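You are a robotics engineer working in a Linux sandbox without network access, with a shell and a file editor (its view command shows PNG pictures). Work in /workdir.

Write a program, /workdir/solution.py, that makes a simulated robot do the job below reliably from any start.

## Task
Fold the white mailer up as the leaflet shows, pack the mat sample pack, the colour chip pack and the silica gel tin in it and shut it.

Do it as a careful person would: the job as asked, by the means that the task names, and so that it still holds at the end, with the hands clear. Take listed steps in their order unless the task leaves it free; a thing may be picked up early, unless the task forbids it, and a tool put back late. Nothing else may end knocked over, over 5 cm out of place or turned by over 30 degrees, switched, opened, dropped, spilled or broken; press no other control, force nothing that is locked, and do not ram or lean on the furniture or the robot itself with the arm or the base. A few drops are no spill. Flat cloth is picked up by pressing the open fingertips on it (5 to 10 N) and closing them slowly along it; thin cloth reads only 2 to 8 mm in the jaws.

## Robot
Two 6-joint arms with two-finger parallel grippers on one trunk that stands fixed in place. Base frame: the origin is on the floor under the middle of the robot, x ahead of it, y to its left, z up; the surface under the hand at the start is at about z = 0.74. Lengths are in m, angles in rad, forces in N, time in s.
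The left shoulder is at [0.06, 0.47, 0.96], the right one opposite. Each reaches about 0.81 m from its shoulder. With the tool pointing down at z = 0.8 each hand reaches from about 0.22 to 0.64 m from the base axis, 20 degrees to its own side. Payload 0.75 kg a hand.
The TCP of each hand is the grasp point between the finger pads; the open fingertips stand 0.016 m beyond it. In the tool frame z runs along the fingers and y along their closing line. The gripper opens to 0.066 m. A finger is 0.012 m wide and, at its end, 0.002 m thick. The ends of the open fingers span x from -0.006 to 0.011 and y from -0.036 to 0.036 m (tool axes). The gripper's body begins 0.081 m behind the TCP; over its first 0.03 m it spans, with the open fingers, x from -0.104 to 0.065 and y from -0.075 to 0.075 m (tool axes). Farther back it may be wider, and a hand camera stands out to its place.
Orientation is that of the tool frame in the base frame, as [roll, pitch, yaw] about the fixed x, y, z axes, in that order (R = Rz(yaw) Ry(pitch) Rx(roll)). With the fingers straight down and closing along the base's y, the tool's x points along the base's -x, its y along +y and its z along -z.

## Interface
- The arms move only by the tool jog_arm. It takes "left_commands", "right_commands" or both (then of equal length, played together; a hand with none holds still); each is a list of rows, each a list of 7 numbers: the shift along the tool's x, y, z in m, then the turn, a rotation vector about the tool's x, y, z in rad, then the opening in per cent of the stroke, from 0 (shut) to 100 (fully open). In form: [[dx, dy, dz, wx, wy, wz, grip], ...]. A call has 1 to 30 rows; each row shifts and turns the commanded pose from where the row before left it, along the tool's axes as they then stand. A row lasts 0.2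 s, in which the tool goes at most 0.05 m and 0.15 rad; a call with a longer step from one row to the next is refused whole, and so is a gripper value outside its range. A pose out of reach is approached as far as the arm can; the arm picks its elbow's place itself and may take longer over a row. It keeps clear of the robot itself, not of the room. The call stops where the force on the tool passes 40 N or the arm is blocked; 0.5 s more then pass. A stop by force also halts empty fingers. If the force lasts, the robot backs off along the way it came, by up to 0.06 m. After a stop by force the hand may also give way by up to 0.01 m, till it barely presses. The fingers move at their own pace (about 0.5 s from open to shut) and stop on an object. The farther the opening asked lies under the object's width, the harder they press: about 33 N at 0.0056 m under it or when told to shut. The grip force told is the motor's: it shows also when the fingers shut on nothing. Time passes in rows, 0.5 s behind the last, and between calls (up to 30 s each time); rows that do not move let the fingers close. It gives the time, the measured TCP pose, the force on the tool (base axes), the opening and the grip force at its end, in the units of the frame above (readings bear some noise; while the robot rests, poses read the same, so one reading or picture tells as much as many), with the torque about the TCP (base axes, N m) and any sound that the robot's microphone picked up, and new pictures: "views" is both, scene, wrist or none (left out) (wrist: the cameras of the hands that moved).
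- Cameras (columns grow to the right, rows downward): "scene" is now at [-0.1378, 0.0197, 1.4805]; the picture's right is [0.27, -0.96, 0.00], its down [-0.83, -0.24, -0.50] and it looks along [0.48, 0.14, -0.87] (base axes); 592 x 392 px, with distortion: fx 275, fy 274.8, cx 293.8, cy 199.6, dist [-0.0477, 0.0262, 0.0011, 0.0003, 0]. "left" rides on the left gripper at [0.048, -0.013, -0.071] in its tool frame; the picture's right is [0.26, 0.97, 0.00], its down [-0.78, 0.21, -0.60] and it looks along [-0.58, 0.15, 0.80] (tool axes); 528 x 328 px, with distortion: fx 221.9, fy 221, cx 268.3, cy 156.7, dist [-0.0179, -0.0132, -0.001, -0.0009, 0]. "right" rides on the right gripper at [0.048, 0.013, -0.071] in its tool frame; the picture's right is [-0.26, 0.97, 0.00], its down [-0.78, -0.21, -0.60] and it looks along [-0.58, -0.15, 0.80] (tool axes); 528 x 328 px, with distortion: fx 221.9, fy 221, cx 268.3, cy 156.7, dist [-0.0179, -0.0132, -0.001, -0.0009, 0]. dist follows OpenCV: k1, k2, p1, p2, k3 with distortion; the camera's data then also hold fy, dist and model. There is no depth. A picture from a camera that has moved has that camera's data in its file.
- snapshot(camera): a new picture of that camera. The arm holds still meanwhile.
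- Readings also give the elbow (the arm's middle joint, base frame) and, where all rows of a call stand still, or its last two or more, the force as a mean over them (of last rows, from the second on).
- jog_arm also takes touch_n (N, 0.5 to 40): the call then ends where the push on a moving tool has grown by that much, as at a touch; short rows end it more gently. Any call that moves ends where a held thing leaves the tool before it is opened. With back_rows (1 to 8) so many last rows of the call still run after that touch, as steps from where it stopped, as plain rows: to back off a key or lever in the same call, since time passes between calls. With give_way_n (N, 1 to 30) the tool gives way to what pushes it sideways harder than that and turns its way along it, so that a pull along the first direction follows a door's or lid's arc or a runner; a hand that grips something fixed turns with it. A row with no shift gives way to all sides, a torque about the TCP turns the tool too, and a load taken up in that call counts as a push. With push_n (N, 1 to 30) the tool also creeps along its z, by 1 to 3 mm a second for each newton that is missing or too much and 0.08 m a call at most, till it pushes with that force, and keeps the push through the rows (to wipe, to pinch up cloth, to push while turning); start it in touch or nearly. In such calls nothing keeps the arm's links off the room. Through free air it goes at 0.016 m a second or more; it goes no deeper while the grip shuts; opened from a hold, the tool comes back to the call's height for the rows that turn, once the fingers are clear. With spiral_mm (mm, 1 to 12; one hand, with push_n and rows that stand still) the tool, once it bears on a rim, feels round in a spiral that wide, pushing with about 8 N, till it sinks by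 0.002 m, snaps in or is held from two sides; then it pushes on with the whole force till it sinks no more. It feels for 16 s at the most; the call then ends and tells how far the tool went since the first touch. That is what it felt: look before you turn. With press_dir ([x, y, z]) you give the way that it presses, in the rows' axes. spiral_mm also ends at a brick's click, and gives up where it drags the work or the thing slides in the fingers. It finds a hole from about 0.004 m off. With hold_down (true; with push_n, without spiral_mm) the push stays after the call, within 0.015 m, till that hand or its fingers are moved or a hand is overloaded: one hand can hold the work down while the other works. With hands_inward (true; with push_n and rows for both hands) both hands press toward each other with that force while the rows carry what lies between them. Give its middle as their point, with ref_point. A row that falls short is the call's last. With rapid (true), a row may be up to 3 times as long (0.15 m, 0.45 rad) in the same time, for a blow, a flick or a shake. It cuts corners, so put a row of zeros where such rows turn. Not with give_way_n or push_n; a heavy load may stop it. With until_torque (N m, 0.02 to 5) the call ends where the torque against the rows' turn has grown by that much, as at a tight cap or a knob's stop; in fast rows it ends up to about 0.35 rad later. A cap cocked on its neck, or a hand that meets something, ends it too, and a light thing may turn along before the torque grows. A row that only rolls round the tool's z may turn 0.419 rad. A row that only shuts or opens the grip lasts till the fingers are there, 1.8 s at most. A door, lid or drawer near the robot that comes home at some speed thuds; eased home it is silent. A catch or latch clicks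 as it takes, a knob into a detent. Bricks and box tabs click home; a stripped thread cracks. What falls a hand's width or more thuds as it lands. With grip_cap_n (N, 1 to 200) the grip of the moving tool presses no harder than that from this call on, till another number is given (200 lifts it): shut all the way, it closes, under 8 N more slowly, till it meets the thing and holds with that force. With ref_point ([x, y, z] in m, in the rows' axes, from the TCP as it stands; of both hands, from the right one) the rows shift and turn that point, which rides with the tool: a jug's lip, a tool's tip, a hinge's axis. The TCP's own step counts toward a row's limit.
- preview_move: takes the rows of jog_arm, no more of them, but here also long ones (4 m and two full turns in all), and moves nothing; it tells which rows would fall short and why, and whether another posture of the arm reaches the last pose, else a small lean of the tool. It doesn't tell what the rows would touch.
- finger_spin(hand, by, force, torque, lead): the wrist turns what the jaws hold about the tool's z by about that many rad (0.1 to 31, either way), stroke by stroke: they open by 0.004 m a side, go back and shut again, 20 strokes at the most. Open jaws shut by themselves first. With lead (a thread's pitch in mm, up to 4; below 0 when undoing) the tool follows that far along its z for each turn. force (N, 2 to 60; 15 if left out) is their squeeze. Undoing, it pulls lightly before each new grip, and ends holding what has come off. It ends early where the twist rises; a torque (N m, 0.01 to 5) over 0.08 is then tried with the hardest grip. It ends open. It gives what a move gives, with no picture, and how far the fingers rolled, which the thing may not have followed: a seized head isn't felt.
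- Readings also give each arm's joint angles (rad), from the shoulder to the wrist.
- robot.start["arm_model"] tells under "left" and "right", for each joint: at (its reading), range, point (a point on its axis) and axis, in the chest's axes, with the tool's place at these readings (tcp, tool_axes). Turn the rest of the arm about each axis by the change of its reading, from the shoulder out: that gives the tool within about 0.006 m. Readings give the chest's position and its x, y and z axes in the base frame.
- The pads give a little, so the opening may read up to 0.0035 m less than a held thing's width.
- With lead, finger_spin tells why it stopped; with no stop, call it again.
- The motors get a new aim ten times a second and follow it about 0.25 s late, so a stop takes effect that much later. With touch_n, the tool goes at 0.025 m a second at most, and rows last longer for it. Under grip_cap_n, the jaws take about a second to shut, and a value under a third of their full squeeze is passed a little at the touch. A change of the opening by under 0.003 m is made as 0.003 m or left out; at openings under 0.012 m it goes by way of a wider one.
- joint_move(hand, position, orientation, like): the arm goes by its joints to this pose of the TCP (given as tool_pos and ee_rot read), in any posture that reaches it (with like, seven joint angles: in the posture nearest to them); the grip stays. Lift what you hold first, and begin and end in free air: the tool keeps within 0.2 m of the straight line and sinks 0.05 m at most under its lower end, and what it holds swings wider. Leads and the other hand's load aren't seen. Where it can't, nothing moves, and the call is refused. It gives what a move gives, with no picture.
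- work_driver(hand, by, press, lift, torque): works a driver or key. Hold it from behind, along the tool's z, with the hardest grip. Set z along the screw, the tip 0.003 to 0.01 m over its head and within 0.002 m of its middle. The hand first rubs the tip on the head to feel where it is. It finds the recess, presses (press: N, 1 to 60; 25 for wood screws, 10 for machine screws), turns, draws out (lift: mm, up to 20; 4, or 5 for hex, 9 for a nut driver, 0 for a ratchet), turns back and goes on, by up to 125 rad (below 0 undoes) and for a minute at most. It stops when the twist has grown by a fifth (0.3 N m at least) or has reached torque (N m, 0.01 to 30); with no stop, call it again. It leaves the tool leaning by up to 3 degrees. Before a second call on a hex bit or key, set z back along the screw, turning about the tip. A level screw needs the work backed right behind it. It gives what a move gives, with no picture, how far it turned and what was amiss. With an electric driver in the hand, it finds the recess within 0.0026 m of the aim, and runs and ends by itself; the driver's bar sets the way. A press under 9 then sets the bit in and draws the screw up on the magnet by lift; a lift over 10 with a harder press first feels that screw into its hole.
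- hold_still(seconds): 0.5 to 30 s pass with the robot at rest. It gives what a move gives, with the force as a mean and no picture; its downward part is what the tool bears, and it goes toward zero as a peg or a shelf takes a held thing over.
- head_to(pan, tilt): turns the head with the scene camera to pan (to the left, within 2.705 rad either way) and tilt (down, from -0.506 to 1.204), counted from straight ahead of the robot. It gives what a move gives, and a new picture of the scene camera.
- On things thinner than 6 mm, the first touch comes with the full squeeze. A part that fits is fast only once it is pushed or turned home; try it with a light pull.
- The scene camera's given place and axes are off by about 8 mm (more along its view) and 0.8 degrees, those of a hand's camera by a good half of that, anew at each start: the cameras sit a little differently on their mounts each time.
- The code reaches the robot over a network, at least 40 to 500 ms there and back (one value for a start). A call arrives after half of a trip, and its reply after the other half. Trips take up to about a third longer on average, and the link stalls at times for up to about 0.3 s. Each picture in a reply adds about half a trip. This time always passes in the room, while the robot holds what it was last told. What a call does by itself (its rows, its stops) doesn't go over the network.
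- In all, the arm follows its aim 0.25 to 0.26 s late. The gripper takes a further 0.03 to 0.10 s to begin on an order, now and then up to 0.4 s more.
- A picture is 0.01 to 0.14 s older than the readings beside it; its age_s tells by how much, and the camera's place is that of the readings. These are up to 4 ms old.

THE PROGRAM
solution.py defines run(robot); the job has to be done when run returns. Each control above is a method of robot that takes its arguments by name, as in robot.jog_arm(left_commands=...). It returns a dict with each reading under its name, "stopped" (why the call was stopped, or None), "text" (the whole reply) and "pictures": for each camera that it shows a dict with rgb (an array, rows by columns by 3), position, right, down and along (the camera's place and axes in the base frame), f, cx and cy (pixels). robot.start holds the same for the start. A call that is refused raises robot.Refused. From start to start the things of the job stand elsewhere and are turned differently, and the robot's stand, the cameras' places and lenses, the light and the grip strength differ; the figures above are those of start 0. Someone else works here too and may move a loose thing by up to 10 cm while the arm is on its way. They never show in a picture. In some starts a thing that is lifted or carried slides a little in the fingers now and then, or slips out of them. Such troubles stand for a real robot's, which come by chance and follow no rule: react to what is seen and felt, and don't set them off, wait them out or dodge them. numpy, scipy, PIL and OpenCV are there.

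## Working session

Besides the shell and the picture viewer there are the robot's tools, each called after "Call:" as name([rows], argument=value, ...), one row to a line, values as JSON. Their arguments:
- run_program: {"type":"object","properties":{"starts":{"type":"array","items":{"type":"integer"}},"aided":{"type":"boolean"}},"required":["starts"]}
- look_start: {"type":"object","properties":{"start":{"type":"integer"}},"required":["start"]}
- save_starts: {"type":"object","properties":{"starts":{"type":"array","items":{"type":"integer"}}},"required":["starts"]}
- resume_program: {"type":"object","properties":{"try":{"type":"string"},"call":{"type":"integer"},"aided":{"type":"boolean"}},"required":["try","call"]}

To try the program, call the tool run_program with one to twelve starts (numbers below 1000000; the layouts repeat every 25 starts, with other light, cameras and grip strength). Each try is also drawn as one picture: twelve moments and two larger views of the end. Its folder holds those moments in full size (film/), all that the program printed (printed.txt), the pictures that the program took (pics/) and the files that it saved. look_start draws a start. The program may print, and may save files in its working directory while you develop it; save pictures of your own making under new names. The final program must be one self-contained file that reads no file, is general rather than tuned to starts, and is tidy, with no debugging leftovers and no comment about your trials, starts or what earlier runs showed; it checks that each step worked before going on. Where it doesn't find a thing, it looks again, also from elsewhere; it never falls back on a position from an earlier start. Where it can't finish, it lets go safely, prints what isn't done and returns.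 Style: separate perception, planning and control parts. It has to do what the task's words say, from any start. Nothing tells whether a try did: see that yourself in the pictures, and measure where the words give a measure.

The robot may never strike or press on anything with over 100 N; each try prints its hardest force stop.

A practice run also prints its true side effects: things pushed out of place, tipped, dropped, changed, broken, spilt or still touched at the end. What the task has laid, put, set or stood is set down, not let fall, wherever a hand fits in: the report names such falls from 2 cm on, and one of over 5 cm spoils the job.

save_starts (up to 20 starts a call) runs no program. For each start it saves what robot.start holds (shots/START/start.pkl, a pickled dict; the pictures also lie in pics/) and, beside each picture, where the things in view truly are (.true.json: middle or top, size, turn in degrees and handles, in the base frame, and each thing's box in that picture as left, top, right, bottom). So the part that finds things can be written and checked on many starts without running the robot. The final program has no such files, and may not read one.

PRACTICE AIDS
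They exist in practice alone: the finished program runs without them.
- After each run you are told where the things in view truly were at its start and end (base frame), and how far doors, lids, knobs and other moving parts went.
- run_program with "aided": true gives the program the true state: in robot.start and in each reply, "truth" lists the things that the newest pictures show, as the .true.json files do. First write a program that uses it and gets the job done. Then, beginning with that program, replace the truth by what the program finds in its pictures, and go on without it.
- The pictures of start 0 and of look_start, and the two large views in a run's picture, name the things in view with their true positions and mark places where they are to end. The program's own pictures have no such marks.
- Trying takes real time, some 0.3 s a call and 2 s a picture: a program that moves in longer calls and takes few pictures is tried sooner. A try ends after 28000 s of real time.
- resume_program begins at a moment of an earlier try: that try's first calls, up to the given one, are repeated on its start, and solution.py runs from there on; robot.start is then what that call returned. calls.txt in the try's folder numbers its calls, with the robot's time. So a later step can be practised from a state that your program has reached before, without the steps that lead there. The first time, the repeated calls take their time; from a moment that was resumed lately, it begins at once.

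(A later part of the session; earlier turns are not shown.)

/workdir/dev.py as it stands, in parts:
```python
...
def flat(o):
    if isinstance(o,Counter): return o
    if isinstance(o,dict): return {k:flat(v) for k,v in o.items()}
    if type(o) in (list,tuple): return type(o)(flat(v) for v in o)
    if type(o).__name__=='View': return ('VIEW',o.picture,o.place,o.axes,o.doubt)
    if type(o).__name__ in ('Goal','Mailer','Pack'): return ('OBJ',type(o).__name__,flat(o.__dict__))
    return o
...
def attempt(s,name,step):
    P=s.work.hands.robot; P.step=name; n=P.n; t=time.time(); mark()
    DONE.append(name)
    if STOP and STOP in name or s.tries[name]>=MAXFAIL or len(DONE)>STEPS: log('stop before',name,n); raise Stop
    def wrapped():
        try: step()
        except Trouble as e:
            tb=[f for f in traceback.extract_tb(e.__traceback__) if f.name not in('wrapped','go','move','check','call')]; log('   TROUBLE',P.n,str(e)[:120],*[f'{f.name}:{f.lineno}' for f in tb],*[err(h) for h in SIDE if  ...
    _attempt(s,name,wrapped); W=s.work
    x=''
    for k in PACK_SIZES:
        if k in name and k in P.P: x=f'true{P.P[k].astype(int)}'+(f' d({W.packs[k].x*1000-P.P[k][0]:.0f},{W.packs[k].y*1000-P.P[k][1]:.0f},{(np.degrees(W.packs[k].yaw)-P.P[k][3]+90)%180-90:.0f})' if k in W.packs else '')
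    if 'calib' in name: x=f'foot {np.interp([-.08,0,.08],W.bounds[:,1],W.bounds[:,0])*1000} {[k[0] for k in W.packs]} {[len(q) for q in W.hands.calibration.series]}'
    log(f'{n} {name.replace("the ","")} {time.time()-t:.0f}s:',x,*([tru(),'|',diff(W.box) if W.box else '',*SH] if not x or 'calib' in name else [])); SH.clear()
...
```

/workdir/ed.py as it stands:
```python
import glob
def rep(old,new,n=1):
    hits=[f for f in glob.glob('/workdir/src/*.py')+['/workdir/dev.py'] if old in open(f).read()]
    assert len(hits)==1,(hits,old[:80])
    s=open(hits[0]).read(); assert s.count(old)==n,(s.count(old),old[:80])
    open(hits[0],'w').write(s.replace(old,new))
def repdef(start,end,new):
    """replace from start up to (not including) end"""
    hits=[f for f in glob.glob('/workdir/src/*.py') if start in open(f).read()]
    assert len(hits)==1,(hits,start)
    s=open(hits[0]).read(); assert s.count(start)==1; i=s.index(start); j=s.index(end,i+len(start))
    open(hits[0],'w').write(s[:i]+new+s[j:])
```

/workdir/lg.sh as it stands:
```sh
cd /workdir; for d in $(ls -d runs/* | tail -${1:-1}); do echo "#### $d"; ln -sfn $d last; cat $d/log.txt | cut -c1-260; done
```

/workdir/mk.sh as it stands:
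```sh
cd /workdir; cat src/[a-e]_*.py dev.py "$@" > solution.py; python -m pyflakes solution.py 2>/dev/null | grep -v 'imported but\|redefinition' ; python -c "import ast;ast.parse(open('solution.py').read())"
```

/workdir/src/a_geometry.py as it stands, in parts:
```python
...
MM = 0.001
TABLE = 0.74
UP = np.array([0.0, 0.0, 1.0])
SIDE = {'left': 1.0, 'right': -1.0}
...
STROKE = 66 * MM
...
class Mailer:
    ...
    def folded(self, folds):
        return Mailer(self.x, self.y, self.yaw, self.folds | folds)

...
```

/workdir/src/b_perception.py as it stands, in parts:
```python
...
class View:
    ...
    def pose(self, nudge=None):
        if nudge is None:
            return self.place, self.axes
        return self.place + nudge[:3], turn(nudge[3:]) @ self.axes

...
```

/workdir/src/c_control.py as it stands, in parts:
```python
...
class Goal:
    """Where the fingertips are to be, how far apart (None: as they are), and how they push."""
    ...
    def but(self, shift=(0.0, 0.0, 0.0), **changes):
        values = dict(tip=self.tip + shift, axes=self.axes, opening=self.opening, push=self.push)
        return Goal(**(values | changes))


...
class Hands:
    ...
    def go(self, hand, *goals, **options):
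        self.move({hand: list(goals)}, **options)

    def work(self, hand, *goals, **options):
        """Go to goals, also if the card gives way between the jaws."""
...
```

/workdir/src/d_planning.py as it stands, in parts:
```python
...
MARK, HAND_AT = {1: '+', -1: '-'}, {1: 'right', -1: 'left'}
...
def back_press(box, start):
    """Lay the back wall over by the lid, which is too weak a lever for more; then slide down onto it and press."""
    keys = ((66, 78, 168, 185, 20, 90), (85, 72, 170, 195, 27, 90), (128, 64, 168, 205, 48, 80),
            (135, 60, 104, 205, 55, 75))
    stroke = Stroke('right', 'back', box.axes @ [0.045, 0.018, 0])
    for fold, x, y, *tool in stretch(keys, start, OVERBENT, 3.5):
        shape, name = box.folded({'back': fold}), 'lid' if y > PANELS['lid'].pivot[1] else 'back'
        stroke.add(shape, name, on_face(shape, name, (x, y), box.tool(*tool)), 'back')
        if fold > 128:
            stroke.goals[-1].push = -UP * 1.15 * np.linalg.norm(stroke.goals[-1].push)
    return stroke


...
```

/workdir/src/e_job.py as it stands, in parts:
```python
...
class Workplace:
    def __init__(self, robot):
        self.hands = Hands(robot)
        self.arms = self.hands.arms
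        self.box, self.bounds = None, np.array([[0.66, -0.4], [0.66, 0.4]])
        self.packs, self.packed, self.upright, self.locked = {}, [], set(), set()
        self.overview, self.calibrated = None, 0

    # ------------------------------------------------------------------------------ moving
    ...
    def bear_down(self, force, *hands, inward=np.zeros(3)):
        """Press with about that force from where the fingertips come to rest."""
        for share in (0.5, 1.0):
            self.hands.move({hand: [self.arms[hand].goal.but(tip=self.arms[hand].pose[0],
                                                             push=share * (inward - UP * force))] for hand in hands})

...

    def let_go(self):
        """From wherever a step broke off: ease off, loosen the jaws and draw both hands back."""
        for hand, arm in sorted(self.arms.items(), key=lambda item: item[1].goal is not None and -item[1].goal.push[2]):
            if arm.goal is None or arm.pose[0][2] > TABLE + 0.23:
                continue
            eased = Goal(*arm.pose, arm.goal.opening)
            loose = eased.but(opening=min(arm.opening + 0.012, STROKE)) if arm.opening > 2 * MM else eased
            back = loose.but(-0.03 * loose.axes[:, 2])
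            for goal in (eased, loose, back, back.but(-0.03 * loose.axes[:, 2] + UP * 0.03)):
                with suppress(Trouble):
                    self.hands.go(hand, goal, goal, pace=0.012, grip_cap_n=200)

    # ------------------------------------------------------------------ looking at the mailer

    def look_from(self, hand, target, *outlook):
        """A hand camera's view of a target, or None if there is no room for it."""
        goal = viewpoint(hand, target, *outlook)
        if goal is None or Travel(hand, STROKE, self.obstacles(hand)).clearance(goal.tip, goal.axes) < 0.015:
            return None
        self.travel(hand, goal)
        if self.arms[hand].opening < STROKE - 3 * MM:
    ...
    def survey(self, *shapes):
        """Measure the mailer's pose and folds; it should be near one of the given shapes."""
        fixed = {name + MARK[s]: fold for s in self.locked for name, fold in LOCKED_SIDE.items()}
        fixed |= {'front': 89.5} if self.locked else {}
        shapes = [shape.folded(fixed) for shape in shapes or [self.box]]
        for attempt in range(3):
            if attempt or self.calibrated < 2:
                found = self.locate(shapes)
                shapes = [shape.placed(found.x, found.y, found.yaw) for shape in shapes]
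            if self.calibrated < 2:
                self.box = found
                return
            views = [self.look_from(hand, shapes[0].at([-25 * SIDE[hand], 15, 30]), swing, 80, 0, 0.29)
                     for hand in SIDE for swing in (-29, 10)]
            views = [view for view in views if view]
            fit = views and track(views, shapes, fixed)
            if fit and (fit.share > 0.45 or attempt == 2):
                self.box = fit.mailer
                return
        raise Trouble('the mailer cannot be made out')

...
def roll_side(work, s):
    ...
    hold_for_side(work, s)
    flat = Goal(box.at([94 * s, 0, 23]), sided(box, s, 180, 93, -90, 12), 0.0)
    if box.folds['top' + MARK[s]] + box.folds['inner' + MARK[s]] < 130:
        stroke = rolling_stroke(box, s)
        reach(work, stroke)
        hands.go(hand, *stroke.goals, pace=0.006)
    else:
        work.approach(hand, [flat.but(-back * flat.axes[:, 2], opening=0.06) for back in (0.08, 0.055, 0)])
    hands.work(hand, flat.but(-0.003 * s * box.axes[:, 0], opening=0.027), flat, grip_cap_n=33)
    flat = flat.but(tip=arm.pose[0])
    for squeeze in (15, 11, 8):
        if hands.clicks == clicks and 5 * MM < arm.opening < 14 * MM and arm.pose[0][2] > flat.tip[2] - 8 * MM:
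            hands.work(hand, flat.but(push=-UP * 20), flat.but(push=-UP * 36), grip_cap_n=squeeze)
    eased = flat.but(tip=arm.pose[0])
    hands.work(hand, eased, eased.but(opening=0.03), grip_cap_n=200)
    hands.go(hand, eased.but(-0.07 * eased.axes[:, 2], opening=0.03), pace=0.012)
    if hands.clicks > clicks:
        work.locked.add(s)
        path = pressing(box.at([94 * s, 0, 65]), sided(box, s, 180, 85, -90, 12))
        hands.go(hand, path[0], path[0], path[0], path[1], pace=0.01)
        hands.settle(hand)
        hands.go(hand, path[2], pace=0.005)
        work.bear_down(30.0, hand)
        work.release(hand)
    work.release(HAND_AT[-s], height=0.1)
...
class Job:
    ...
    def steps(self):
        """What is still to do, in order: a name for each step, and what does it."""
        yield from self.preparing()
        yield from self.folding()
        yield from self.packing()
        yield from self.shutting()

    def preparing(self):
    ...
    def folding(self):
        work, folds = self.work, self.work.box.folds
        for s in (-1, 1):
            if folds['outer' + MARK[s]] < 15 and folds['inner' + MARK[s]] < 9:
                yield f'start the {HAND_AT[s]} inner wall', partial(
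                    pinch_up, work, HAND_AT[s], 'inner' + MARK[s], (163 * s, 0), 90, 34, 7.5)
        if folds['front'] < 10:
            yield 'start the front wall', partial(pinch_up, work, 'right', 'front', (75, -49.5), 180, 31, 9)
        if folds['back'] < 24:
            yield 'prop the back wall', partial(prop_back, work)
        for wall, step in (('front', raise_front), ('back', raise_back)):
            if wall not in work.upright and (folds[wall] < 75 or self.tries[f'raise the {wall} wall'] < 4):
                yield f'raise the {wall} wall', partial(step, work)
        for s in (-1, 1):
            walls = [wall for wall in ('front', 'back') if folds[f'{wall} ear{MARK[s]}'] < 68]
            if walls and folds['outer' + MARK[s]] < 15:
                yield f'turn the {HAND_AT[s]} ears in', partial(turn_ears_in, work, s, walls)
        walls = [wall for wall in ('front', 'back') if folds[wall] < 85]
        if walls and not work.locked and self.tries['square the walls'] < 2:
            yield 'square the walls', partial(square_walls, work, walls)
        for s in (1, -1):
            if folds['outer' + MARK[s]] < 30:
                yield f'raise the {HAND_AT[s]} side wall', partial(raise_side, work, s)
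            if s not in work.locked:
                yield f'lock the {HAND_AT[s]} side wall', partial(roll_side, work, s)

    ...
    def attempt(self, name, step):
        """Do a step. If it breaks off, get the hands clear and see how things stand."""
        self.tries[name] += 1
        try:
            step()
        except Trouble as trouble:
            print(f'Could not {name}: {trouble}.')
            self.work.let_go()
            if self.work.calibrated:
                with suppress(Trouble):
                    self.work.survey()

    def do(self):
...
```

```bash
cd /workdir && sh lg.sh 1
```

```text
#### runs/082_start5
    . 330 hold:1606 l e[-1 2 1] F[0 0 1] o0.0 g25.8 [419,3,-87,t0] B=76 F=87 FE+=-12 FE-=-12 w+=6
    . 331 hold:1607 l e[-1 1 1] F[-2 -3 3] o0.0 g25.4 [419,2,-87,t0] B=76 F=87 FE+=-12 FE-=-12 w+=6
    . 332 hold:1608 l e[0 0 0] F[2 2 7] o0.0 g25.3 [419,2,-87,t0] B=76 F=87 FE+=-12 FE-=-12 w+=6
    . 333 hold:1608 l e[-1 0 0] F[5 3 20] o0.0 g25.8 [419,2,-87,t0] B=76 F=87 FE+=-12 FE-=-12 w+=6
    . 335 reach:1959 r e[-1 0 1] F[2 -5 1] o0.0 g26.5 [419,3,-87,t0] B=76 F=87 FE+=-12 FE-=-12 w+=6
    . 336 reach:1961 r e[0 -1 -2] F[-2 6 -4] o0.0 g26.0 [419,3,-87,t0] B=76 F=87 FE+=-12 FE-=-12 w+=6
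    . 337 overbend:1966 r e[4 8 2] F[0 5 10] o0.0 g25.6 [419,3,-87,t0] B=138 BE+=-3 BE-=-4 F=87 FE+=-12 FE-=-12 w+=6
    . 338 overbend:1966 r e[4 7 1] F[-1 4 10] o0.0 g26.1 [419,3,-87,t0] B=140 BE+=-7 BE-=-7 F=87 FE+=-12 FE-=-12 w+=6
    . 340 overbend:1969 r e[1 1 -1] F[-1 6 -2] o0.0 g25.9 [415,2,-88,t0] B=83 F=87 FE+=-12 FE-=-12 w+=6
    . 341 release:1613 l e[-1 -1 -2] F[0 0 -3] o0.0 g26.1 [416,1,-88,t0] B=83 F=87 FE+=-12 FE-=-12 w+=6
    . 343 look_from:1637 l e[0 0 1] F[0 1 -2] o66.0 g0.0 [416,1,-88,t0] B=83 F=87 FE+=-12 FE-=-12 w+=6
    . 349 look_from:1637 r e[-2 0 0] F[1 -1 1] o66.0 g0.2 [416,1,-88,t0] B=83 F=87 FE+=-12 FE-=-12 w+=6
327 raise back wall 41s:  [416,1,-88,t0] B=83 F=87 FE+=-12 FE-=-12 i+=17 i-=16 w+=6 | d(2,-1,-1)  831/1051
    . 355 hold:1606 l e[0 3 2] F[0 1 2] o0.0 g25.5 [416,1,-88,t0] B=83 F=87 FE+=-12 FE-=-12 w+=6
    . 356 hold:1607 l e[-2 1 1] F[-2 -3 3] o0.0 g25.4 [416,1,-88,t0] B=83 F=87 FE+=-12 FE-=-12 w+=6
    . 357 hold:1608 l e[0 -1 -1] F[3 2 11] o0.0 g25.0 [415,2,-88,t0] B=83 F=87 FE+=-12 FE-=-12 w+=6
    . 358 hold:1608 l e[0 0 0] F[3 2 22] o0.0 g25.5 [415,2,-88,t0] B=83 F=87 FE+=-12 FE-=-12 w+=6
    . 360 reach:1959 r e[0 1 2] F[0 1 2] o0.0 g26.1 [415,2,-88,t0] B=83 F=87 FE+=-12 FE-=-12 w+=6
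    . 361 reach:1960 r e[0 0 1] F[1 1 1] o0.0 g26.1 [415,2,-88,t0] B=83 F=87 FE+=-12 FE-=-12 w+=6
    . 362 reach:1961 r e[1 -1 -4] F[-2 6 -3] o0.0 g25.6 [415,2,-88,t0] B=83 F=87 FE+=-12 FE-=-12 w+=6
    . 363 overbend:1966 r e[3 6 2] F[-1 5 12] o0.0 g26.0 [415,2,-88,t0] B=140 BE+=-5 BE-=-6 F=87 FE+=-12 FE-=-12 w+=6
   MOVED 365 white  [419.   3. 742. -87.   0.] -> [411.   1. 742. -90.   0.]
    . 365 overbend:1969 r e[1 1 -3] F[-2 7 -3] o0.0 g25.7 [411,1,-90,t0] B=143 F=87 FE+=-12 FE-=-12 w+=6
    . 366 release:1613 l e[-1 1 -1] F[1 2 -2] o0.0 g25.8 [412,1,-90,t0] B=143 F=87 FE+=-12 FE-=-12 w+=6
    . 368 look_from:1637 l e[0 1 1] F[1 2 -2] o66.0 g0.1 [412,1,-90,t0] B=143 F=87 FE+=-12 FE-=-12 w+=6
    . 374 look_from:1637 r e[-1 0 1] F[2 -2 0] o65.8 g0.0 [412,1,-90,t0] B=84 F=87 FE+=-12 FE-=-12 w+=6
352 raise back wall 43s:  [412,1,-90,t0] B=84 F=87 FE+=-12 FE-=-12 i+=17 i-=16 w+=6 | d(2,-2,0)  821/1062
    . 380 hold:1606 l e[-1 1 1] F[-1 -1 2] o0.0 g26.0 [412,1,-90,t0] B=84 F=87 FE+=-12 FE-=-12 w+=6
    . 381 hold:1607 l e[-1 1 1] F[-2 -2 3] o0.0 g26.1 [412,1,-90,t0] B=84 F=87 FE+=-12 FE-=-12 w+=6
    . 382 hold:1608 l e[0 0 0] F[2 4 8] o0.0 g26.2 [412,1,-90,t0] B=84 F=87 FE+=-12 FE-=-12 w+=6
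    . 383 hold:1608 l e[0 0 0] F[3 2 22] o0.0 g25.4 [412,1,-90,t0] B=84 F=87 FE+=-12 FE-=-12 w+=6
    . 385 reach:1959 r e[0 1 1] F[-1 0 1] o0.0 g23.2 [412,1,-90,t0] B=84 F=87 FE+=-12 FE-=-12 w+=6
    . 386 reach:1961 r e[0 0 -1] F[-1 3 -2] o0.0 g24.2 [412,1,-90,t0] B=84 F=87 FE+=-12 FE-=-12 w+=6
    . 387 overbend:1966 r e[2 7 2] F[0 1 10] o0.0 g23.7 [412,1,-90,t0] B=140 BE+=-6 BE-=-6 F=87 FE+=-12 FE-=-12 w+=6
    . 389 overbend:1969 r e[0 1 -2] F[-2 6 -2] o0.0 g23.5 [408,0,-91,t0] B=143 BE+=-3 BE-=-3 F=86 FE+=-12 FE-=-12 w+=6
    . 390 release:1613 l e[0 1 -1] F[1 1 -2] o0.0 g26.1 [408,0,-91,t0] B=143 BE+=-3 BE-=-3 F=86 FE+=-12 FE-=-12 w+=6
    . 392 look_from:1637 l e[0 1 1] F[1 1 -2] o65.8 g0.1 [408,0,-91,t0] B=143 BE+=-3 BE-=-3 F=86 FE+=-12 FE-=-12 w+=6
    . 398 look_from:1637 r e[-1 1 1] F[1 0 0] o66.0 g0.1 [408,0,-91,t0] B=84 BE+=-3 BE-=-3 F=86 FE+=-12 FE-=-12 w+=6
377 raise back wall 42s:  [408,0,-91,t0] B=84 BE+=-3 BE-=-3 F=86 FE+=-12 FE-=-12 i+=17 i-=16 w+=6 | d(2,-2,-0)  793/1020
stop before raise the back wall 401
calls 401 time 126 cpu 31
```

```bash
cd /workdir && cat > t.py <<'E'
from ed import *
rep("-UP * 1.15 * np.linalg.norm","-UP * 1.75 * np.linalg.norm")
E
python t.py; cat > exp.py <<'E'
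RESUME=('081_start5',327); STOP='bend the lid back'; TRACE=('raise the back','lock the'); ONLY=('back','front','lid','outer','top','inner')
E
sh mk.sh exp.py
```

```text
(no output)
```

Call:
resume_program(try="081_start5", call=327, aided=true)

```text
start 5: the program ran to its end; ended at 1755 s after 385 calls; force stops 3, the hardest at 49 N; side effects: none; picture: runs/083_start5/film.png
truly, at the start (base frame, m): white mailer middle [0.268, 0.029, 0.741], turned -99.0 degrees; mat sample pack middle [0.519, -0.276, 0.748], turned 151.0 degrees; white mailer inside top [0.272, 0.029, 0.743], turned -99.0 degrees; colour chip pack middle [0.528, 0.235, 0.748], turned 35.0 degrees; silica gel tin middle [0.358, 0.313, 0.748], turned -143.0 degrees; white mailer right back ear middle [0.33, -0.1, 0.741], turned to 0.0 degrees (shut 90.0, open 0.0); white mailer back wall middle [0.35, 0.016, 0.741], turned to -0.0 degrees (shut 90.0, open 0.0); white mailer right lid wing middle [0.413, -0.104, 0.741], turned to 0.0 degrees (shut 90.0, open 0.0); white mailer lid middle [0.43, 0.004, 0.741], turned to -0.0 degrees (shut 90.0, open 0.0); white mailer right outer wall middle [0.248, -0.098, 0.741], turned to -0.0 degrees (shut 90.0, open 0.0); white mailer left back ear middle [0.367, 0.133, 0.741], turned to 0.0 degrees (shut 90.0, open 0.0); white mailer left inner wall middle [0.298, 0.223, 0.741], turned to 0.0 degrees (shut 90.0, open 0.0); white mailer left wall top middle [0.293, 0.19, 0.741], turned to 0.0 degrees (shut 90.0, open 0.0); white mailer right wall top middle [0.242, -0.132, 0.741], turned to 0.0 degrees (shut 90.0, open 0.0); white mailer left outer wall middle [0.288, 0.157, 0.741], turned to -0.0 degrees (shut 90.0,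 open 0.0); white mailer left lid wing middle [0.447, 0.112, 0.741], turned to 0.0 degrees (shut 90.0, open 0.0)
truly, at the end (base frame, m): white mailer middle [0.256, -0.099, 0.794], turned -63.0 degrees; mat sample pack middle [0.437, -0.367, 0.748], turned -176.0 degrees; white mailer inside top [0.257, -0.099, 0.79], turned -63.0 degrees; colour chip pack middle [0.335, 0.371, 0.748], turned -178.0 degrees; white mailer left front ear middle [0.237, 0.004, 0.825], turned to 75.7 degrees (shut 90.0, open 0.0); white mailer left outer wall middle [0.198, 0.016, 0.794], turned to 1.5 degrees (shut 90.0, open 0.0); white mailer front wall middle [0.283, -0.085, 0.847], turned to 88.1 degrees (shut 90.0, open 0.0); white mailer left wall top middle [0.183, 0.046, 0.794], turned to 1.5 degrees (shut 90.0, open 0.0); white mailer left inner wall middle [0.179, 0.079, 0.794], turned to 18.5 degrees (shut 90.0, open 0.0); white mailer left back ear middle [0.236, 0.001, 0.764], turned to 80.5 degrees (shut 90.0, open 0.0); white mailer left lid wing middle [0.305, 0.049, 0.742], turned to 1.0 degrees (shut 90.0, open 0.0); white mailer lid middle [0.355, -0.049, 0.741], turned to -0.0 degrees (shut 90.0, open 0.0); white mailer right outer wall middle [0.319, -0.212, 0.794], turned to 9.6 degrees (shut 90.0, open 0.0); white mailer tuck flap middle [0.424, -0.013, 0.742], turned to 0.3 degrees (shut 90.0, open 0.0); white mailer right inner wall middle [0.357, -0.209, 0.794], turned to 64.2 degrees (shut 90.0, open 0.0); white mailer right wall top middle [0.34, -0.236, 0.794], turned to 53.3 degrees (shut 90.0, open 0.0)
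truly, parts that move: white mailer right back ear turns from 90 (shut) to 0 (open) degrees: 0 at the start, -27.8 to 137 on the way, 79.8 at the end; white mailer back wall turns from 90 (shut) to 0 (open) degrees: -0 at the start, -0 to 148.1 on the way, 90.5 at the end; white mailer right lid wing turns from 90 (shut) to 0 (open) degrees: 0 at the start, 0 to 6.5 on the way, 5.7 at the end; white mailer lid turns from 90 (shut) to 0 (open) degrees: -0 at the start, -0 to 1.2 on the way, -0 at the end; white mailer right outer wall turns from 90 (shut) to 0 (open) degrees: -0 at the start, -4.8 to 90.3 on the way, 9.6 at the end; white mailer left back ear turns from 90 (shut) to 0 (open) degrees: 0 at the start, -27.8 to 139.3 on the way, 80.5 at the end; white mailer left inner wall turns from 90 (shut) to 0 (open) degrees: 0 at the start, 0 to 23.7 on the way, 18.5 at the end; white mailer left wall top turns from 90 (shut) to 0 (open) degrees: 0 at the start, 0 to 5.2 on the way, 1.5 at the end
Could not lock the right side wall: a move ended early: stopped in row 3 (left hand): the force on the tool passed its limit at 40 N (the readings are from after the stop); the commanded pose is now the measured one.
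Could not turn the left ears in: a move ended early: stopped in row 7 (right hand): the force on the tool passed its limit at 43 N (the readings are from after the stop); the commanded pose is now the measured one.
Could not raise the right side wall: a move ended early: stopped in row 5 (right hand): the force on the tool passed its limit at 49 N (the readings are from after the stop); the commanded pose is now the measured one.
Could not lock the right side wall: a move ended early: out of reach.
Could not lock the right side wall: the left hand does not reach [ 0.4 -0.2  0.8].
```

```bash
cd /workdir && sh lg.sh 1 | grep -v 'hold:\|look_from\|release:'
```

```text
#### runs/083_start5
    . 335 reach:1959 r e[-1 1 2] F[2 -5 1] o0.0 g26.5 [418,3,-87,t0] B=76 F=87 FE+=-12 FE-=-12 i+=17 i-=16
    . 336 reach:1960 r e[-1 1 2] F[0 -1 2] o0.0 g25.6 [418,3,-87,t0] B=76 F=87 FE+=-12 FE-=-12 i+=17 i-=16
    . 337 reach:1960 r e[0 1 0] F[0 0 0] o0.0 g25.9 [418,3,-87,t0] B=76 F=87 FE+=-12 FE-=-12 i+=17 i-=16
    . 338 reach:1961 r e[1 -2 -4] F[-2 7 -2] o0.0 g25.6 [418,3,-87,t0] B=76 F=87 FE+=-12 FE-=-12 i+=17 i-=16
    . 339 overbend:1966 r e[5 6 3] F[-1 3 9] o0.0 g25.9 [418,3,-87,t0] B=139 BE+=-4 BE-=-5 F=87 FE+=-12 FE-=-12 i+=17 i-=16
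    . 340 overbend:1966 r e[5 4 1] F[-1 3 16] o0.0 g25.4 [418,3,-87,t0] B=142 BE+=-11 BE-=-11 F=87 FE+=-12 FE-=-12 i+=17 i-=16
    . 342 overbend:1969 r e[1 -1 -5] F[-2 6 -3] o0.0 g25.8 [414,2,-89,t0] B=88 BE+=-13 BE-=-13 F=87 FE+=-12 FE-=-12 i+=17 i-=16
327 raise back wall 46s:  [414,2,-89,t0] B=88 BE+=-13 BE-=-13 F=87 FE+=-12 FE-=-12 i+=17 i-=16 w+=6 | d(2,-2,0)  826/1120
354 turn left ears in 66s:  [414,2,-89,t0] B=75 BE+=-13 BE-=83 F=82 FE+=-12 FE-=78 i+=17 i-=16 w+=6 | d(2,-3,-0)  773/992
389 turn right ears in 70s:  [414,2,-89,t0] B=67 BE+=82 BE-=83 F=82 FE+=77 FE-=78 i+=17 i-=16 w+=6 | d(1,-1,-0)  793/1013
424 square walls 43s:  [414,2,-89,t0] B=88 BE+=82 BE-=83 F=87 FE+=77 FE-=78 i+=17 i-=16 w+=6 | d(2,-2,0)  643/1063
455 raise right side wall 39s:  [414,2,-89,t0] B=85 BE+=82 BE-=83 F=81 FE+=79 FE-=78 i+=19 i-=16 o+=49 w+=6 | d(1,-2,0)  619/1007
479 square walls 51s:  [415,2,-89,t0] B=88 BE+=84 BE-=83 F=87 FE+=83 FE-=78 i+=19 i-=16 o+=47 w+=6 | d(1,-2,0) BE+:42 616/1003
    . 519 reach:1959 r e[-1 0 1] F[1 -1 1] o12.5 g0.2 [415,2,-89,t0] B=88 BE+=84 BE-=83 F=87 FE+=83 FE-=78 i+=19 i-=16 o+=47
    . 520 reach:1961 r e[1 1 0] F[1 -1 0] o12.5 g0.0 [415,2,-89,t0] B=88 BE+=84 BE-=83 F=86 FE+=83 FE-=78 i+=19 i-=16 o+=47
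    . 521 roll_side:2074 r e[6 0 30] F[2 -7 11] o28.6 g1.7 [415,2,-89,t0] B=88 BE+=89 BE-=83 F=86 FE+=99 FE-=78 i+=33 i-=16 o+=88 t+=81
    . 522 roll_side:2074 r e[1 3 3] F[1 -2 3] o28.3 g1.1 [415,2,-89,t0] B=88 BE+=89 BE-=83 F=86 FE+=89 FE-=78 i+=63 i-=16 o+=89 t+=98
    . 523 roll_side:2077 r e[-3 1 3] F[4 -3 3] o28.1 g0.9 [415,2,-89,t0] B=88 BE+=89 BE-=83 F=86 FE+=89 FE-=78 i+=60 i-=16 o+=89 t+=98
   ! 524 stopped in row 3 (left hand): the force on the tool passed its limit at 40 N (the readings are from after the stop); the commanded pose is now the measured one
    . 524 roll_side:2077 r e[-1 3 5] F[1 0 2] o8.4 g33.5 [416,2,-88,t0] B=88 BE+=90 BE-=83 F=86 FE+=90 FE-=78 i+=111 i-=16 o+=90 t+=69
   TROUBLE 524 a move ended early: stopped in row 3 (left hand): the force on the tool passed its limit at 40 N (the readings are from  roll_side:2077 work:1021 l e[0 0 0] F[0 0 4] o65.3 g0.1 r e[0 0 0] F[1 0 2] o8.4 g33.5 [416,2,-88,t0] B=88 BE+=90 BE-=83 F=8
    . 525 let_go:1626 l e[4 3 9] F[1 1 -2] o65.8 g0.1 [416,2,-88,t0] B=88 BE+=90 BE-=83 F=86 FE+=90 FE-=78 i+=111 i-=16 o+=90 t+=69
    . 526 let_go:1626 l e[5 4 9] F[1 0 -2] o65.8 g0.1 [417,3,-88,t0] B=88 BE+=90 BE-=83 F=86 FE+=90 FE-=78 i+=111 i-=16 o+=90 t+=69
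    . 527 let_go:1626 l e[4 3 9] F[4 3 -2] o65.8 g0.1 [417,3,-88,t0] B=88 BE+=90 BE-=83 F=86 FE+=90 FE-=78 i+=111 i-=16 o+=90 t+=69
    . 528 let_go:1626 l e[3 1 9] F[0 0 -3] o65.8 g0.0 [417,3,-88,t0] B=86 BE+=90 BE-=83 F=86 FE+=90 FE-=78 i+=111 i-=16 o+=90 t+=69
    . 529 let_go:1626 r e[-2 1 5] F[-1 1 -3] o8.2 g33.0 [417,5,-89,t1] B=86 BE+=90 BE-=83 F=86 FE+=90 FE-=78 i+=113 i-=16 o+=90 t+=67
    . 530 let_go:1626 r e[-3 2 8] F[-1 3 -3] o20.4 g1.2 [418,2,-88,t1] B=86 BE+=89 BE-=82 F=86 FE+=89 FE-=78 i+=96 i-=16 o+=88 t+=66
    . 531 let_go:1626 r e[-3 1 6] F[-3 2 -3] o20.4 g1.1 [412,-1,-89,t7] B=86 BE+=89 BE-=82 F=86 FE+=89 FE-=78 i+=94 i-=16 o+=88 t+=66
   MOVED 532 white  [419.   3. 742. -87.   0.] -> [400. -10. 801. -89.  21.]
    . 532 let_go:1626 r e[-4 2 8] F[0 1 -3] o20.4 g0.9 [400,-10,-89,t21] B=86 BE+=89 BE-=82 F=86 FE+=89 FE-=78 i+=92 i-=16 o+=88 t+=65
   MOVED 537 white  [400. -10. 801. -89.  21.] -> [ 443.  -99.  851. -164.   67.]
   MOVED 538 white  [ 443.  -99.  851. -164.   67.] -> [ 425.  -96.  794. -164.   84.]
511 lock right side wall 128s:  [425,-96,-164,t84] B=84 BE+=82 BE-=82 F=86 FE+=83 FE-=78 i+=64 i-=16 o+=52 t+=51 w+=6 | d(-20,-69,0) F:104 BE+:72 w+:1 t+:2 i+:114 BE-:53 w-:70 i-:82 96/812 23/655 84/596
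   MOVED 569 white  [ 425.  -96.  794. -164.   84.] -> [279. -82. 794. -60.  93.]
   ! 569 stopped in row 7 (right hand): the force on the tool passed its limit at 43 N (the readings are from after the stop); the commanded pose is now the measured one
565 turn left ears in 82s:  [273,-83,-62,t90] B=90 BE+=81 BE-=82 F=88 FE+=77 FE-=77 i+=65 i-=17 o+=10 t+=54 w+=6 | d(35,19,-43) F:29 B:51 FE+:39 BE+:74 o+:28 t+:2 i+:113 FE-:72 BE-:48 w-:34 o-:71 i-:77 35/254 34/444 16/417
   MOVED 601 white  [279. -82. 794. -60.  93.] -> [250. -96. 794. -64.  88.]
   ! 606 stopped in row 5 (right hand): the force on the tool passed its limit at 49 N (the readings are from after the stop); the commanded pose is now the measured one
   TROUBLE 606 a move ended early: stopped in row 5 (right hand): the force on the tool passed its limit at 49 N (the readings are from raise_side:2059 reach:1959 l e[-4 1 0] F[-5 -4 6] o65.8 g0.2 r e[0 0 0] F[-2 0 3] o60.0 g1.4 [257,-99,-62,t93] B=93 BE+=80 B
   MOVED 610 white  [250. -96. 794. -64.  88.] -> [ 258. -100.  794.  -62.   93.]
597 raise right side wall 151s:  [257,-100,-63,t91] B=91 BE+=80 BE-=80 F=88 FE+=75 FE-=76 i+=64 i-=19 o+=9 t+=53 w+=6 | d(84,73,-121) F:37 B:53 lid:63 FE+:41 BE+:74 o+:43 t+:2 i+:113 BE-:48 w-:79 o-:52 i-:39 18/527 44/542 17/341
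   ! 655 right hand out of reach, approached as far as the arm can: row 4 (row 4: the arm would meet the robot's body; short by 0.007 m and 0.0 rad)
    . 655 reach:1959 r e[0 -1 51] F[0 -1 1] o43.7 g0.1 [256,-99,-63,t91] B=91 BE+=80 BE-=80 F=88 FE+=75 FE-=76 i+=64 i-=18 o+=10 t+=53
   TROUBLE 655 a move ended early: out of reach roll_side:2073 reach:1959 l e[0 0 0] F[1 -2 17] o65.5 g0.1 r e[0 0 0] F[0 -1 1] o43.7 g0.1 [256,-99,-63,t91] B=91 BE+=80 BE-=80 F=88 FE+=75 FE-=76 i+=64 i-=18 o+=10 t+=53 w+=6
    . 656 let_go:1626 r e[-2 0 0] F[0 -2 0] o43.7 g0.0 [256,-99,-63,t91] B=91 BE+=80 BE-=80 F=88 FE+=75 FE-=76 i+=64 i-=18 o+=10 t+=53
    . 657 let_go:1626 r e[-3 0 -1] F[0 -3 0] o55.7 g0.0 [256,-99,-63,t91] B=91 BE+=80 BE-=80 F=88 FE+=75 FE-=76 i+=64 i-=18 o+=10 t+=53
    . 658 let_go:1626 r e[-2 -1 2] F[0 0 -3] o55.7 g0.1 [256,-99,-63,t91] B=91 BE+=80 BE-=80 F=88 FE+=75 FE-=76 i+=64 i-=18 o+=10 t+=53
    . 659 let_go:1626 r e[-2 0 2] F[0 -1 -2] o55.7 g0.1 [256,-99,-63,t91] B=91 BE+=80 BE-=80 F=88 FE+=75 FE-=76 i+=64 i-=18 o+=10 t+=53
    . 660 let_go:1626 l e[-1 2 3] F[0 0 -2] o65.8 g0.0 [256,-99,-63,t91] B=91 BE+=80 BE-=80 F=88 FE+=75 FE-=76 i+=64 i-=18 o+=10 t+=53
    . 661 let_go:1626 l e[-2 2 3] F[-1 1 -2] o65.8 g0.0 [256,-99,-63,t91] B=91 BE+=80 BE-=80 F=88 FE+=75 FE-=76 i+=64 i-=18 o+=10 t+=53
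    . 662 let_go:1626 l e[0 0 -1] F[-6 7 -3] o65.8 g0.1 [256,-99,-63,t91] B=91 BE+=80 BE-=80 F=88 FE+=75 FE-=76 i+=64 i-=18 o+=10 t+=53
    . 663 let_go:1626 l e[0 1 -2] F[-1 1 -2] o65.8 g0.0 [256,-99,-63,t91] B=91 BE+=80 BE-=80 F=88 FE+=75 FE-=76 i+=64 i-=18 o+=10 t+=53
644 lock right side wall 106s:  [256,-99,-63,t91] B=90 BE+=80 BE-=80 F=88 FE+=75 FE-=76 i+=64 i-=18 o+=10 t+=53 w+=6 | d(86,19,167) F:36 B:52 lid:55 FE+:35 BE+:-16 w+:16 o+:43 t+:2 i+:113 BE-:48 w-:79 o-:53 i-:68 15/247 18/296 20/254
    . 689 let_go:1626 l e[-2 0 1] F[5 0 -1] o65.8 g0.1 [256,-99,-63,t91] B=90 BE+=80 BE-=80 F=88 FE+=75 FE-=76 i+=64 i-=18 o+=10 t+=53
    . 690 let_go:1626 l e[-2 0 1] F[3 0 0] o65.8 g0.0 [256,-99,-63,t91] B=90 BE+=80 BE-=80 F=88 FE+=75 FE-=76 i+=64 i-=18 o+=10 t+=53
    . 691 let_go:1626 l e[0 -1 0] F[-1 0 -3] o65.8 g0.1 [256,-99,-63,t91] B=90 BE+=80 BE-=80 F=88 FE+=75 FE-=76 i+=64 i-=18 o+=10 t+=53
    . 692 let_go:1626 l e[0 0 -1] F[-1 0 -2] o65.8 g0.0 [256,-99,-63,t91] B=90 BE+=80 BE-=80 F=88 FE+=75 FE-=76 i+=64 i-=18 o+=10 t+=53
688 lock right side wall 75s:  [256,-99,-63,t91] B=90 BE+=80 BE-=80 F=88 FE+=75 FE-=76 i+=64 i-=18 o+=10 t+=53 w+=6 | d(77,5,153) F:48 B:39 lid:55 FE+:30 BE+:29 w+:16 o+:42 t+:2 i+:113 BE-:48 w-:79 o-:55 i-:74 21/270 15/269 21/275
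stop before lock the right side wall 712
calls 712 time 857 cpu 405
```

```bash
cd /workdir && cat > t.py <<'E'
from ed import *
repdef("    def let_go(self):","    # ------------------------------------------------------------------ looking at the mailer",'''    def let_go(self):
        """From wherever a step broke off: ease off, open the jaws and draw the hands back, the holding one last."""
        for hand in sorted(SIDE, key=lambda hand: hand == self.holder):
            arm = self.arms[hand]
            if arm.goal is None or arm.pose[0][2] > TABLE + 0.23:
                continue
            eased = Goal(*arm.pose, arm.goal.opening)
            loose = eased.but(opening=STROKE) if arm.opening > 2 * MM else eased
            back = loose.but(-0.03 * loose.axes[:, 2])
            for goal in (eased, loose, back, back.but(-0.03 * loose.axes[:, 2] + UP * 0.03)):
                with suppress(Trouble):
                    self.hands.go(hand, goal, goal, pace=0.012, grip_cap_n=200)

''')
rep("""        self.overview, self.calibrated = None, 0
""","""        self.overview, self.calibrated, self.lost, self.holder = None, 0, False, None
""")
rep('''        """Press with about that force from where the fingertips come to rest."""
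''','''        """Press with about that force from where the fingertips come to rest."""
        self.holder = hands[0]
''')
rep("""        shapes = [shape.folded(fixed) for shape in shapes or [self.box]]
""","""        shapes, self.lost = [shape.folded(fixed) for shape in shapes or [self.box]], True
""")
rep("""                self.box = found
                return""","""                self.box, self.lost = found, False
                return""")
rep("""            if fit and (fit.share > 0.45 or attempt == 2):
                self.box = fit.mailer
""","""            if fit and fit.share > (0.45, 0.4, 0.33)[attempt]:
                self.box, self.lost = fit.mailer, False
""")
rep("""        yield from self.preparing()
""","""        if self.work.lost:
            yield 'find the mailer again', self.work.survey
        yield from self.preparing()
""")
rep("""            if self.work.calibrated:
                with suppress(Trouble):
                    self.work.survey()
""","""            self.work.lost = self.work.calibrated > 0
""")
rep("""        walls = [wall for wall in ('front', 'back') if folds[wall] < 85]
        if walls and not work.locked and self.tries['square the walls'] < 2:
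            yield 'square the walls', partial(square_walls, work, walls)
""","""        walls = [wall for wall in ('front', 'back') if folds[wall] < 85]
""")
rep("""            if s not in work.locked:
                yield f'lock""","""            if walls and not work.locked and self.tries['square the walls'] < 2 + self.tries['lock the right side wall']:
                yield 'square the walls', partial(square_walls, work, walls)
            if s not in work.locked:
                yield f'lock""")
rep("""    hands.work(hand, flat.but(-0.003 * s * box.axes[:, 0], opening=0.027), flat, grip_cap_n=33)
""","""    hands.go(HAND_AT[-s], work.arms[HAND_AT[-s]].goal.but(push=-UP * 7))
    hands.work(hand, flat.but(-0.003 * s * box.axes[:, 0], opening=0.027), flat, grip_cap_n=33)
""")
rep("""    hands.work(hand, eased, eased.but(opening=0.03), grip_cap_n=200)
    hands.go(hand, eased.but(-0.07 * eased.axes[:, 2], opening=0.03), pace=0.012)
""","""    loose = eased.but(opening=0.03 if hands.clicks > clicks else STROKE)
    hands.work(hand, eased, loose, grip_cap_n=200)
    hands.go(hand, loose.but(-0.07 * loose.axes[:, 2]), pace=0.012)
""")
rep("if STOP and STOP in name or s.tries[name]>=MAXFAIL","if STOP and STOP in name or s.tries[name]>=MAXFAIL+3*name.startswith('find the mailer') or s.work.lost and 'find the mailer' in DONE[-2] ")
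E
python t.py; cat > exp.py <<'E'
RESUME=('083_start5',511); STOP='set the lid upright'; TRACE=('lock the',); ONLY=('back','front','lid','outer','top','inner'); MAXFAIL=2
E
sh mk.sh exp.py
```

```text
(no output)
```

Call:
resume_program(try="083_start5", call=511, aided=true)

```text
start 5: the program ran to its end; ended at 1609 s after 253 calls; force stops 0; side effects: none; picture: runs/084_start5/film.png
truly, at the start (base frame, m): white mailer middle [0.268, 0.029, 0.741], turned -99.0 degrees; mat sample pack middle [0.519, -0.276, 0.748], turned 151.0 degrees; white mailer inside top [0.272, 0.029, 0.743], turned -99.0 degrees; colour chip pack middle [0.528, 0.235, 0.748], turned 35.0 degrees; silica gel tin middle [0.358, 0.313, 0.748], turned -143.0 degrees; white mailer right back ear middle [0.33, -0.1, 0.741], turned to 0.0 degrees (shut 90.0, open 0.0); white mailer back wall middle [0.35, 0.016, 0.741], turned to -0.0 degrees (shut 90.0, open 0.0); white mailer right lid wing middle [0.413, -0.104, 0.741], turned to 0.0 degrees (shut 90.0, open 0.0); white mailer lid middle [0.43, 0.004, 0.741], turned to -0.0 degrees (shut 90.0, open 0.0); white mailer right outer wall middle [0.248, -0.098, 0.741], turned to -0.0 degrees (shut 90.0, open 0.0); white mailer left back ear middle [0.367, 0.133, 0.741], turned to 0.0 degrees (shut 90.0, open 0.0); white mailer left inner wall middle [0.298, 0.223, 0.741], turned to 0.0 degrees (shut 90.0, open 0.0); white mailer left wall top middle [0.293, 0.19, 0.741], turned to 0.0 degrees (shut 90.0, open 0.0); white mailer right wall top middle [0.242, -0.132, 0.741], turned to 0.0 degrees (shut 90.0, open 0.0); white mailer left outer wall middle [0.288, 0.157, 0.741], turned to -0.0 degrees (shut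 90.0, open 0.0); white mailer left lid wing middle [0.447, 0.112, 0.741], turned to 0.0 degrees (shut 90.0, open 0.0)
truly, at the end (base frame, m): white mailer middle [0.42, 0.001, 0.741], turned -88.0 degrees; mat sample pack middle [0.422, -0.004, 0.751], turned 93.0 degrees; white mailer inside top [0.424, 0.001, 0.743], turned -88.0 degrees; colour chip pack middle [0.437, 0.134, 0.783], turned -109.0 degrees; silica gel tin middle [0.491, 0.372, 0.748], turned 2.0 degrees; white mailer left wall top middle [0.417, 0.096, 0.803], turned to 81.5 degrees (shut 90.0, open 0.0); white mailer right wall top middle [0.422, -0.094, 0.803], turned to 81.1 degrees (shut 90.0, open 0.0); white mailer left front ear middle [0.387, 0.095, 0.771], turned to 89.5 degrees (shut 90.0, open 0.0); white mailer right front ear middle [0.392, -0.095, 0.771], turned to 89.5 degrees (shut 90.0, open 0.0); white mailer left inner wall middle [0.417, 0.092, 0.774], turned to 97.8 degrees (shut 90.0, open 0.0); white mailer front wall middle [0.367, 0.0, 0.772], turned to 89.1 degrees (shut 90.0, open 0.0); white mailer left outer wall middle [0.417, 0.1, 0.772], turned to 89.6 degrees (shut 90.0, open 0.0); white mailer right inner wall middle [0.422, -0.09, 0.774], turned to 98.1 degrees (shut 90.0, open 0.0); white mailer right outer wall middle [0.422, -0.097, 0.772], turned to 89.6 degrees (shut 90.0, open 0.0); white mailer left lid wing middle [0.501, 0.113, 0.844], turned to 0.1 degrees (shut 90.0, open 0.0); white mailer right lid wing middle [0.505, -0.106, 0.845], turned to 6.0 degrees (shut 90.0, open 0.0)
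truly, parts that move: white mailer right back ear turns from 90 (shut) to 0 (open) degrees: 0 at the start, -27.8 to 137 on the way, 89.5 at the end; white mailer back wall turns from 90 (shut) to 0 (open) degrees: -0 at the start, -0 to 148.1 on the way, 89 at the end; white mailer right lid wing turns from 90 (shut) to 0 (open) degrees: 0 at the start, 0 to 6.5 on the way, 6 at the end; white mailer lid turns from 90 (shut) to 0 (open) degrees: -0 at the start, -61.8 to 1.2 on the way, -35.5 at the end; white mailer right outer wall turns from 90 (shut) to 0 (open) degrees: -0 at the start, -0 to 90.3 on the way, 89.6 at the end; white mailer left back ear turns from 90 (shut) to 0 (open) degrees: 0 at the start, -27.8 to 139.3 on the way, 89.5 at the end; white mailer left inner wall turns from 90 (shut) to 0 (open) degrees: 0 at the start, 0 to 108.3 on the way, 97.8 at the end; white mailer left wall top turns from 90 (shut) to 0 (open) degrees: 0 at the start, 0 to 98.2 on the way, 81.5 at the end
Could not pack the colour chip pack: a move ended early: stopped (left hand): the held thing left the tool; the commanded pose is now the measured one.
Could not find the colour chip pack again: the colour chip pack is not to be seen.
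Could not find the colour chip pack again: the colour chip pack is not to be seen.
```

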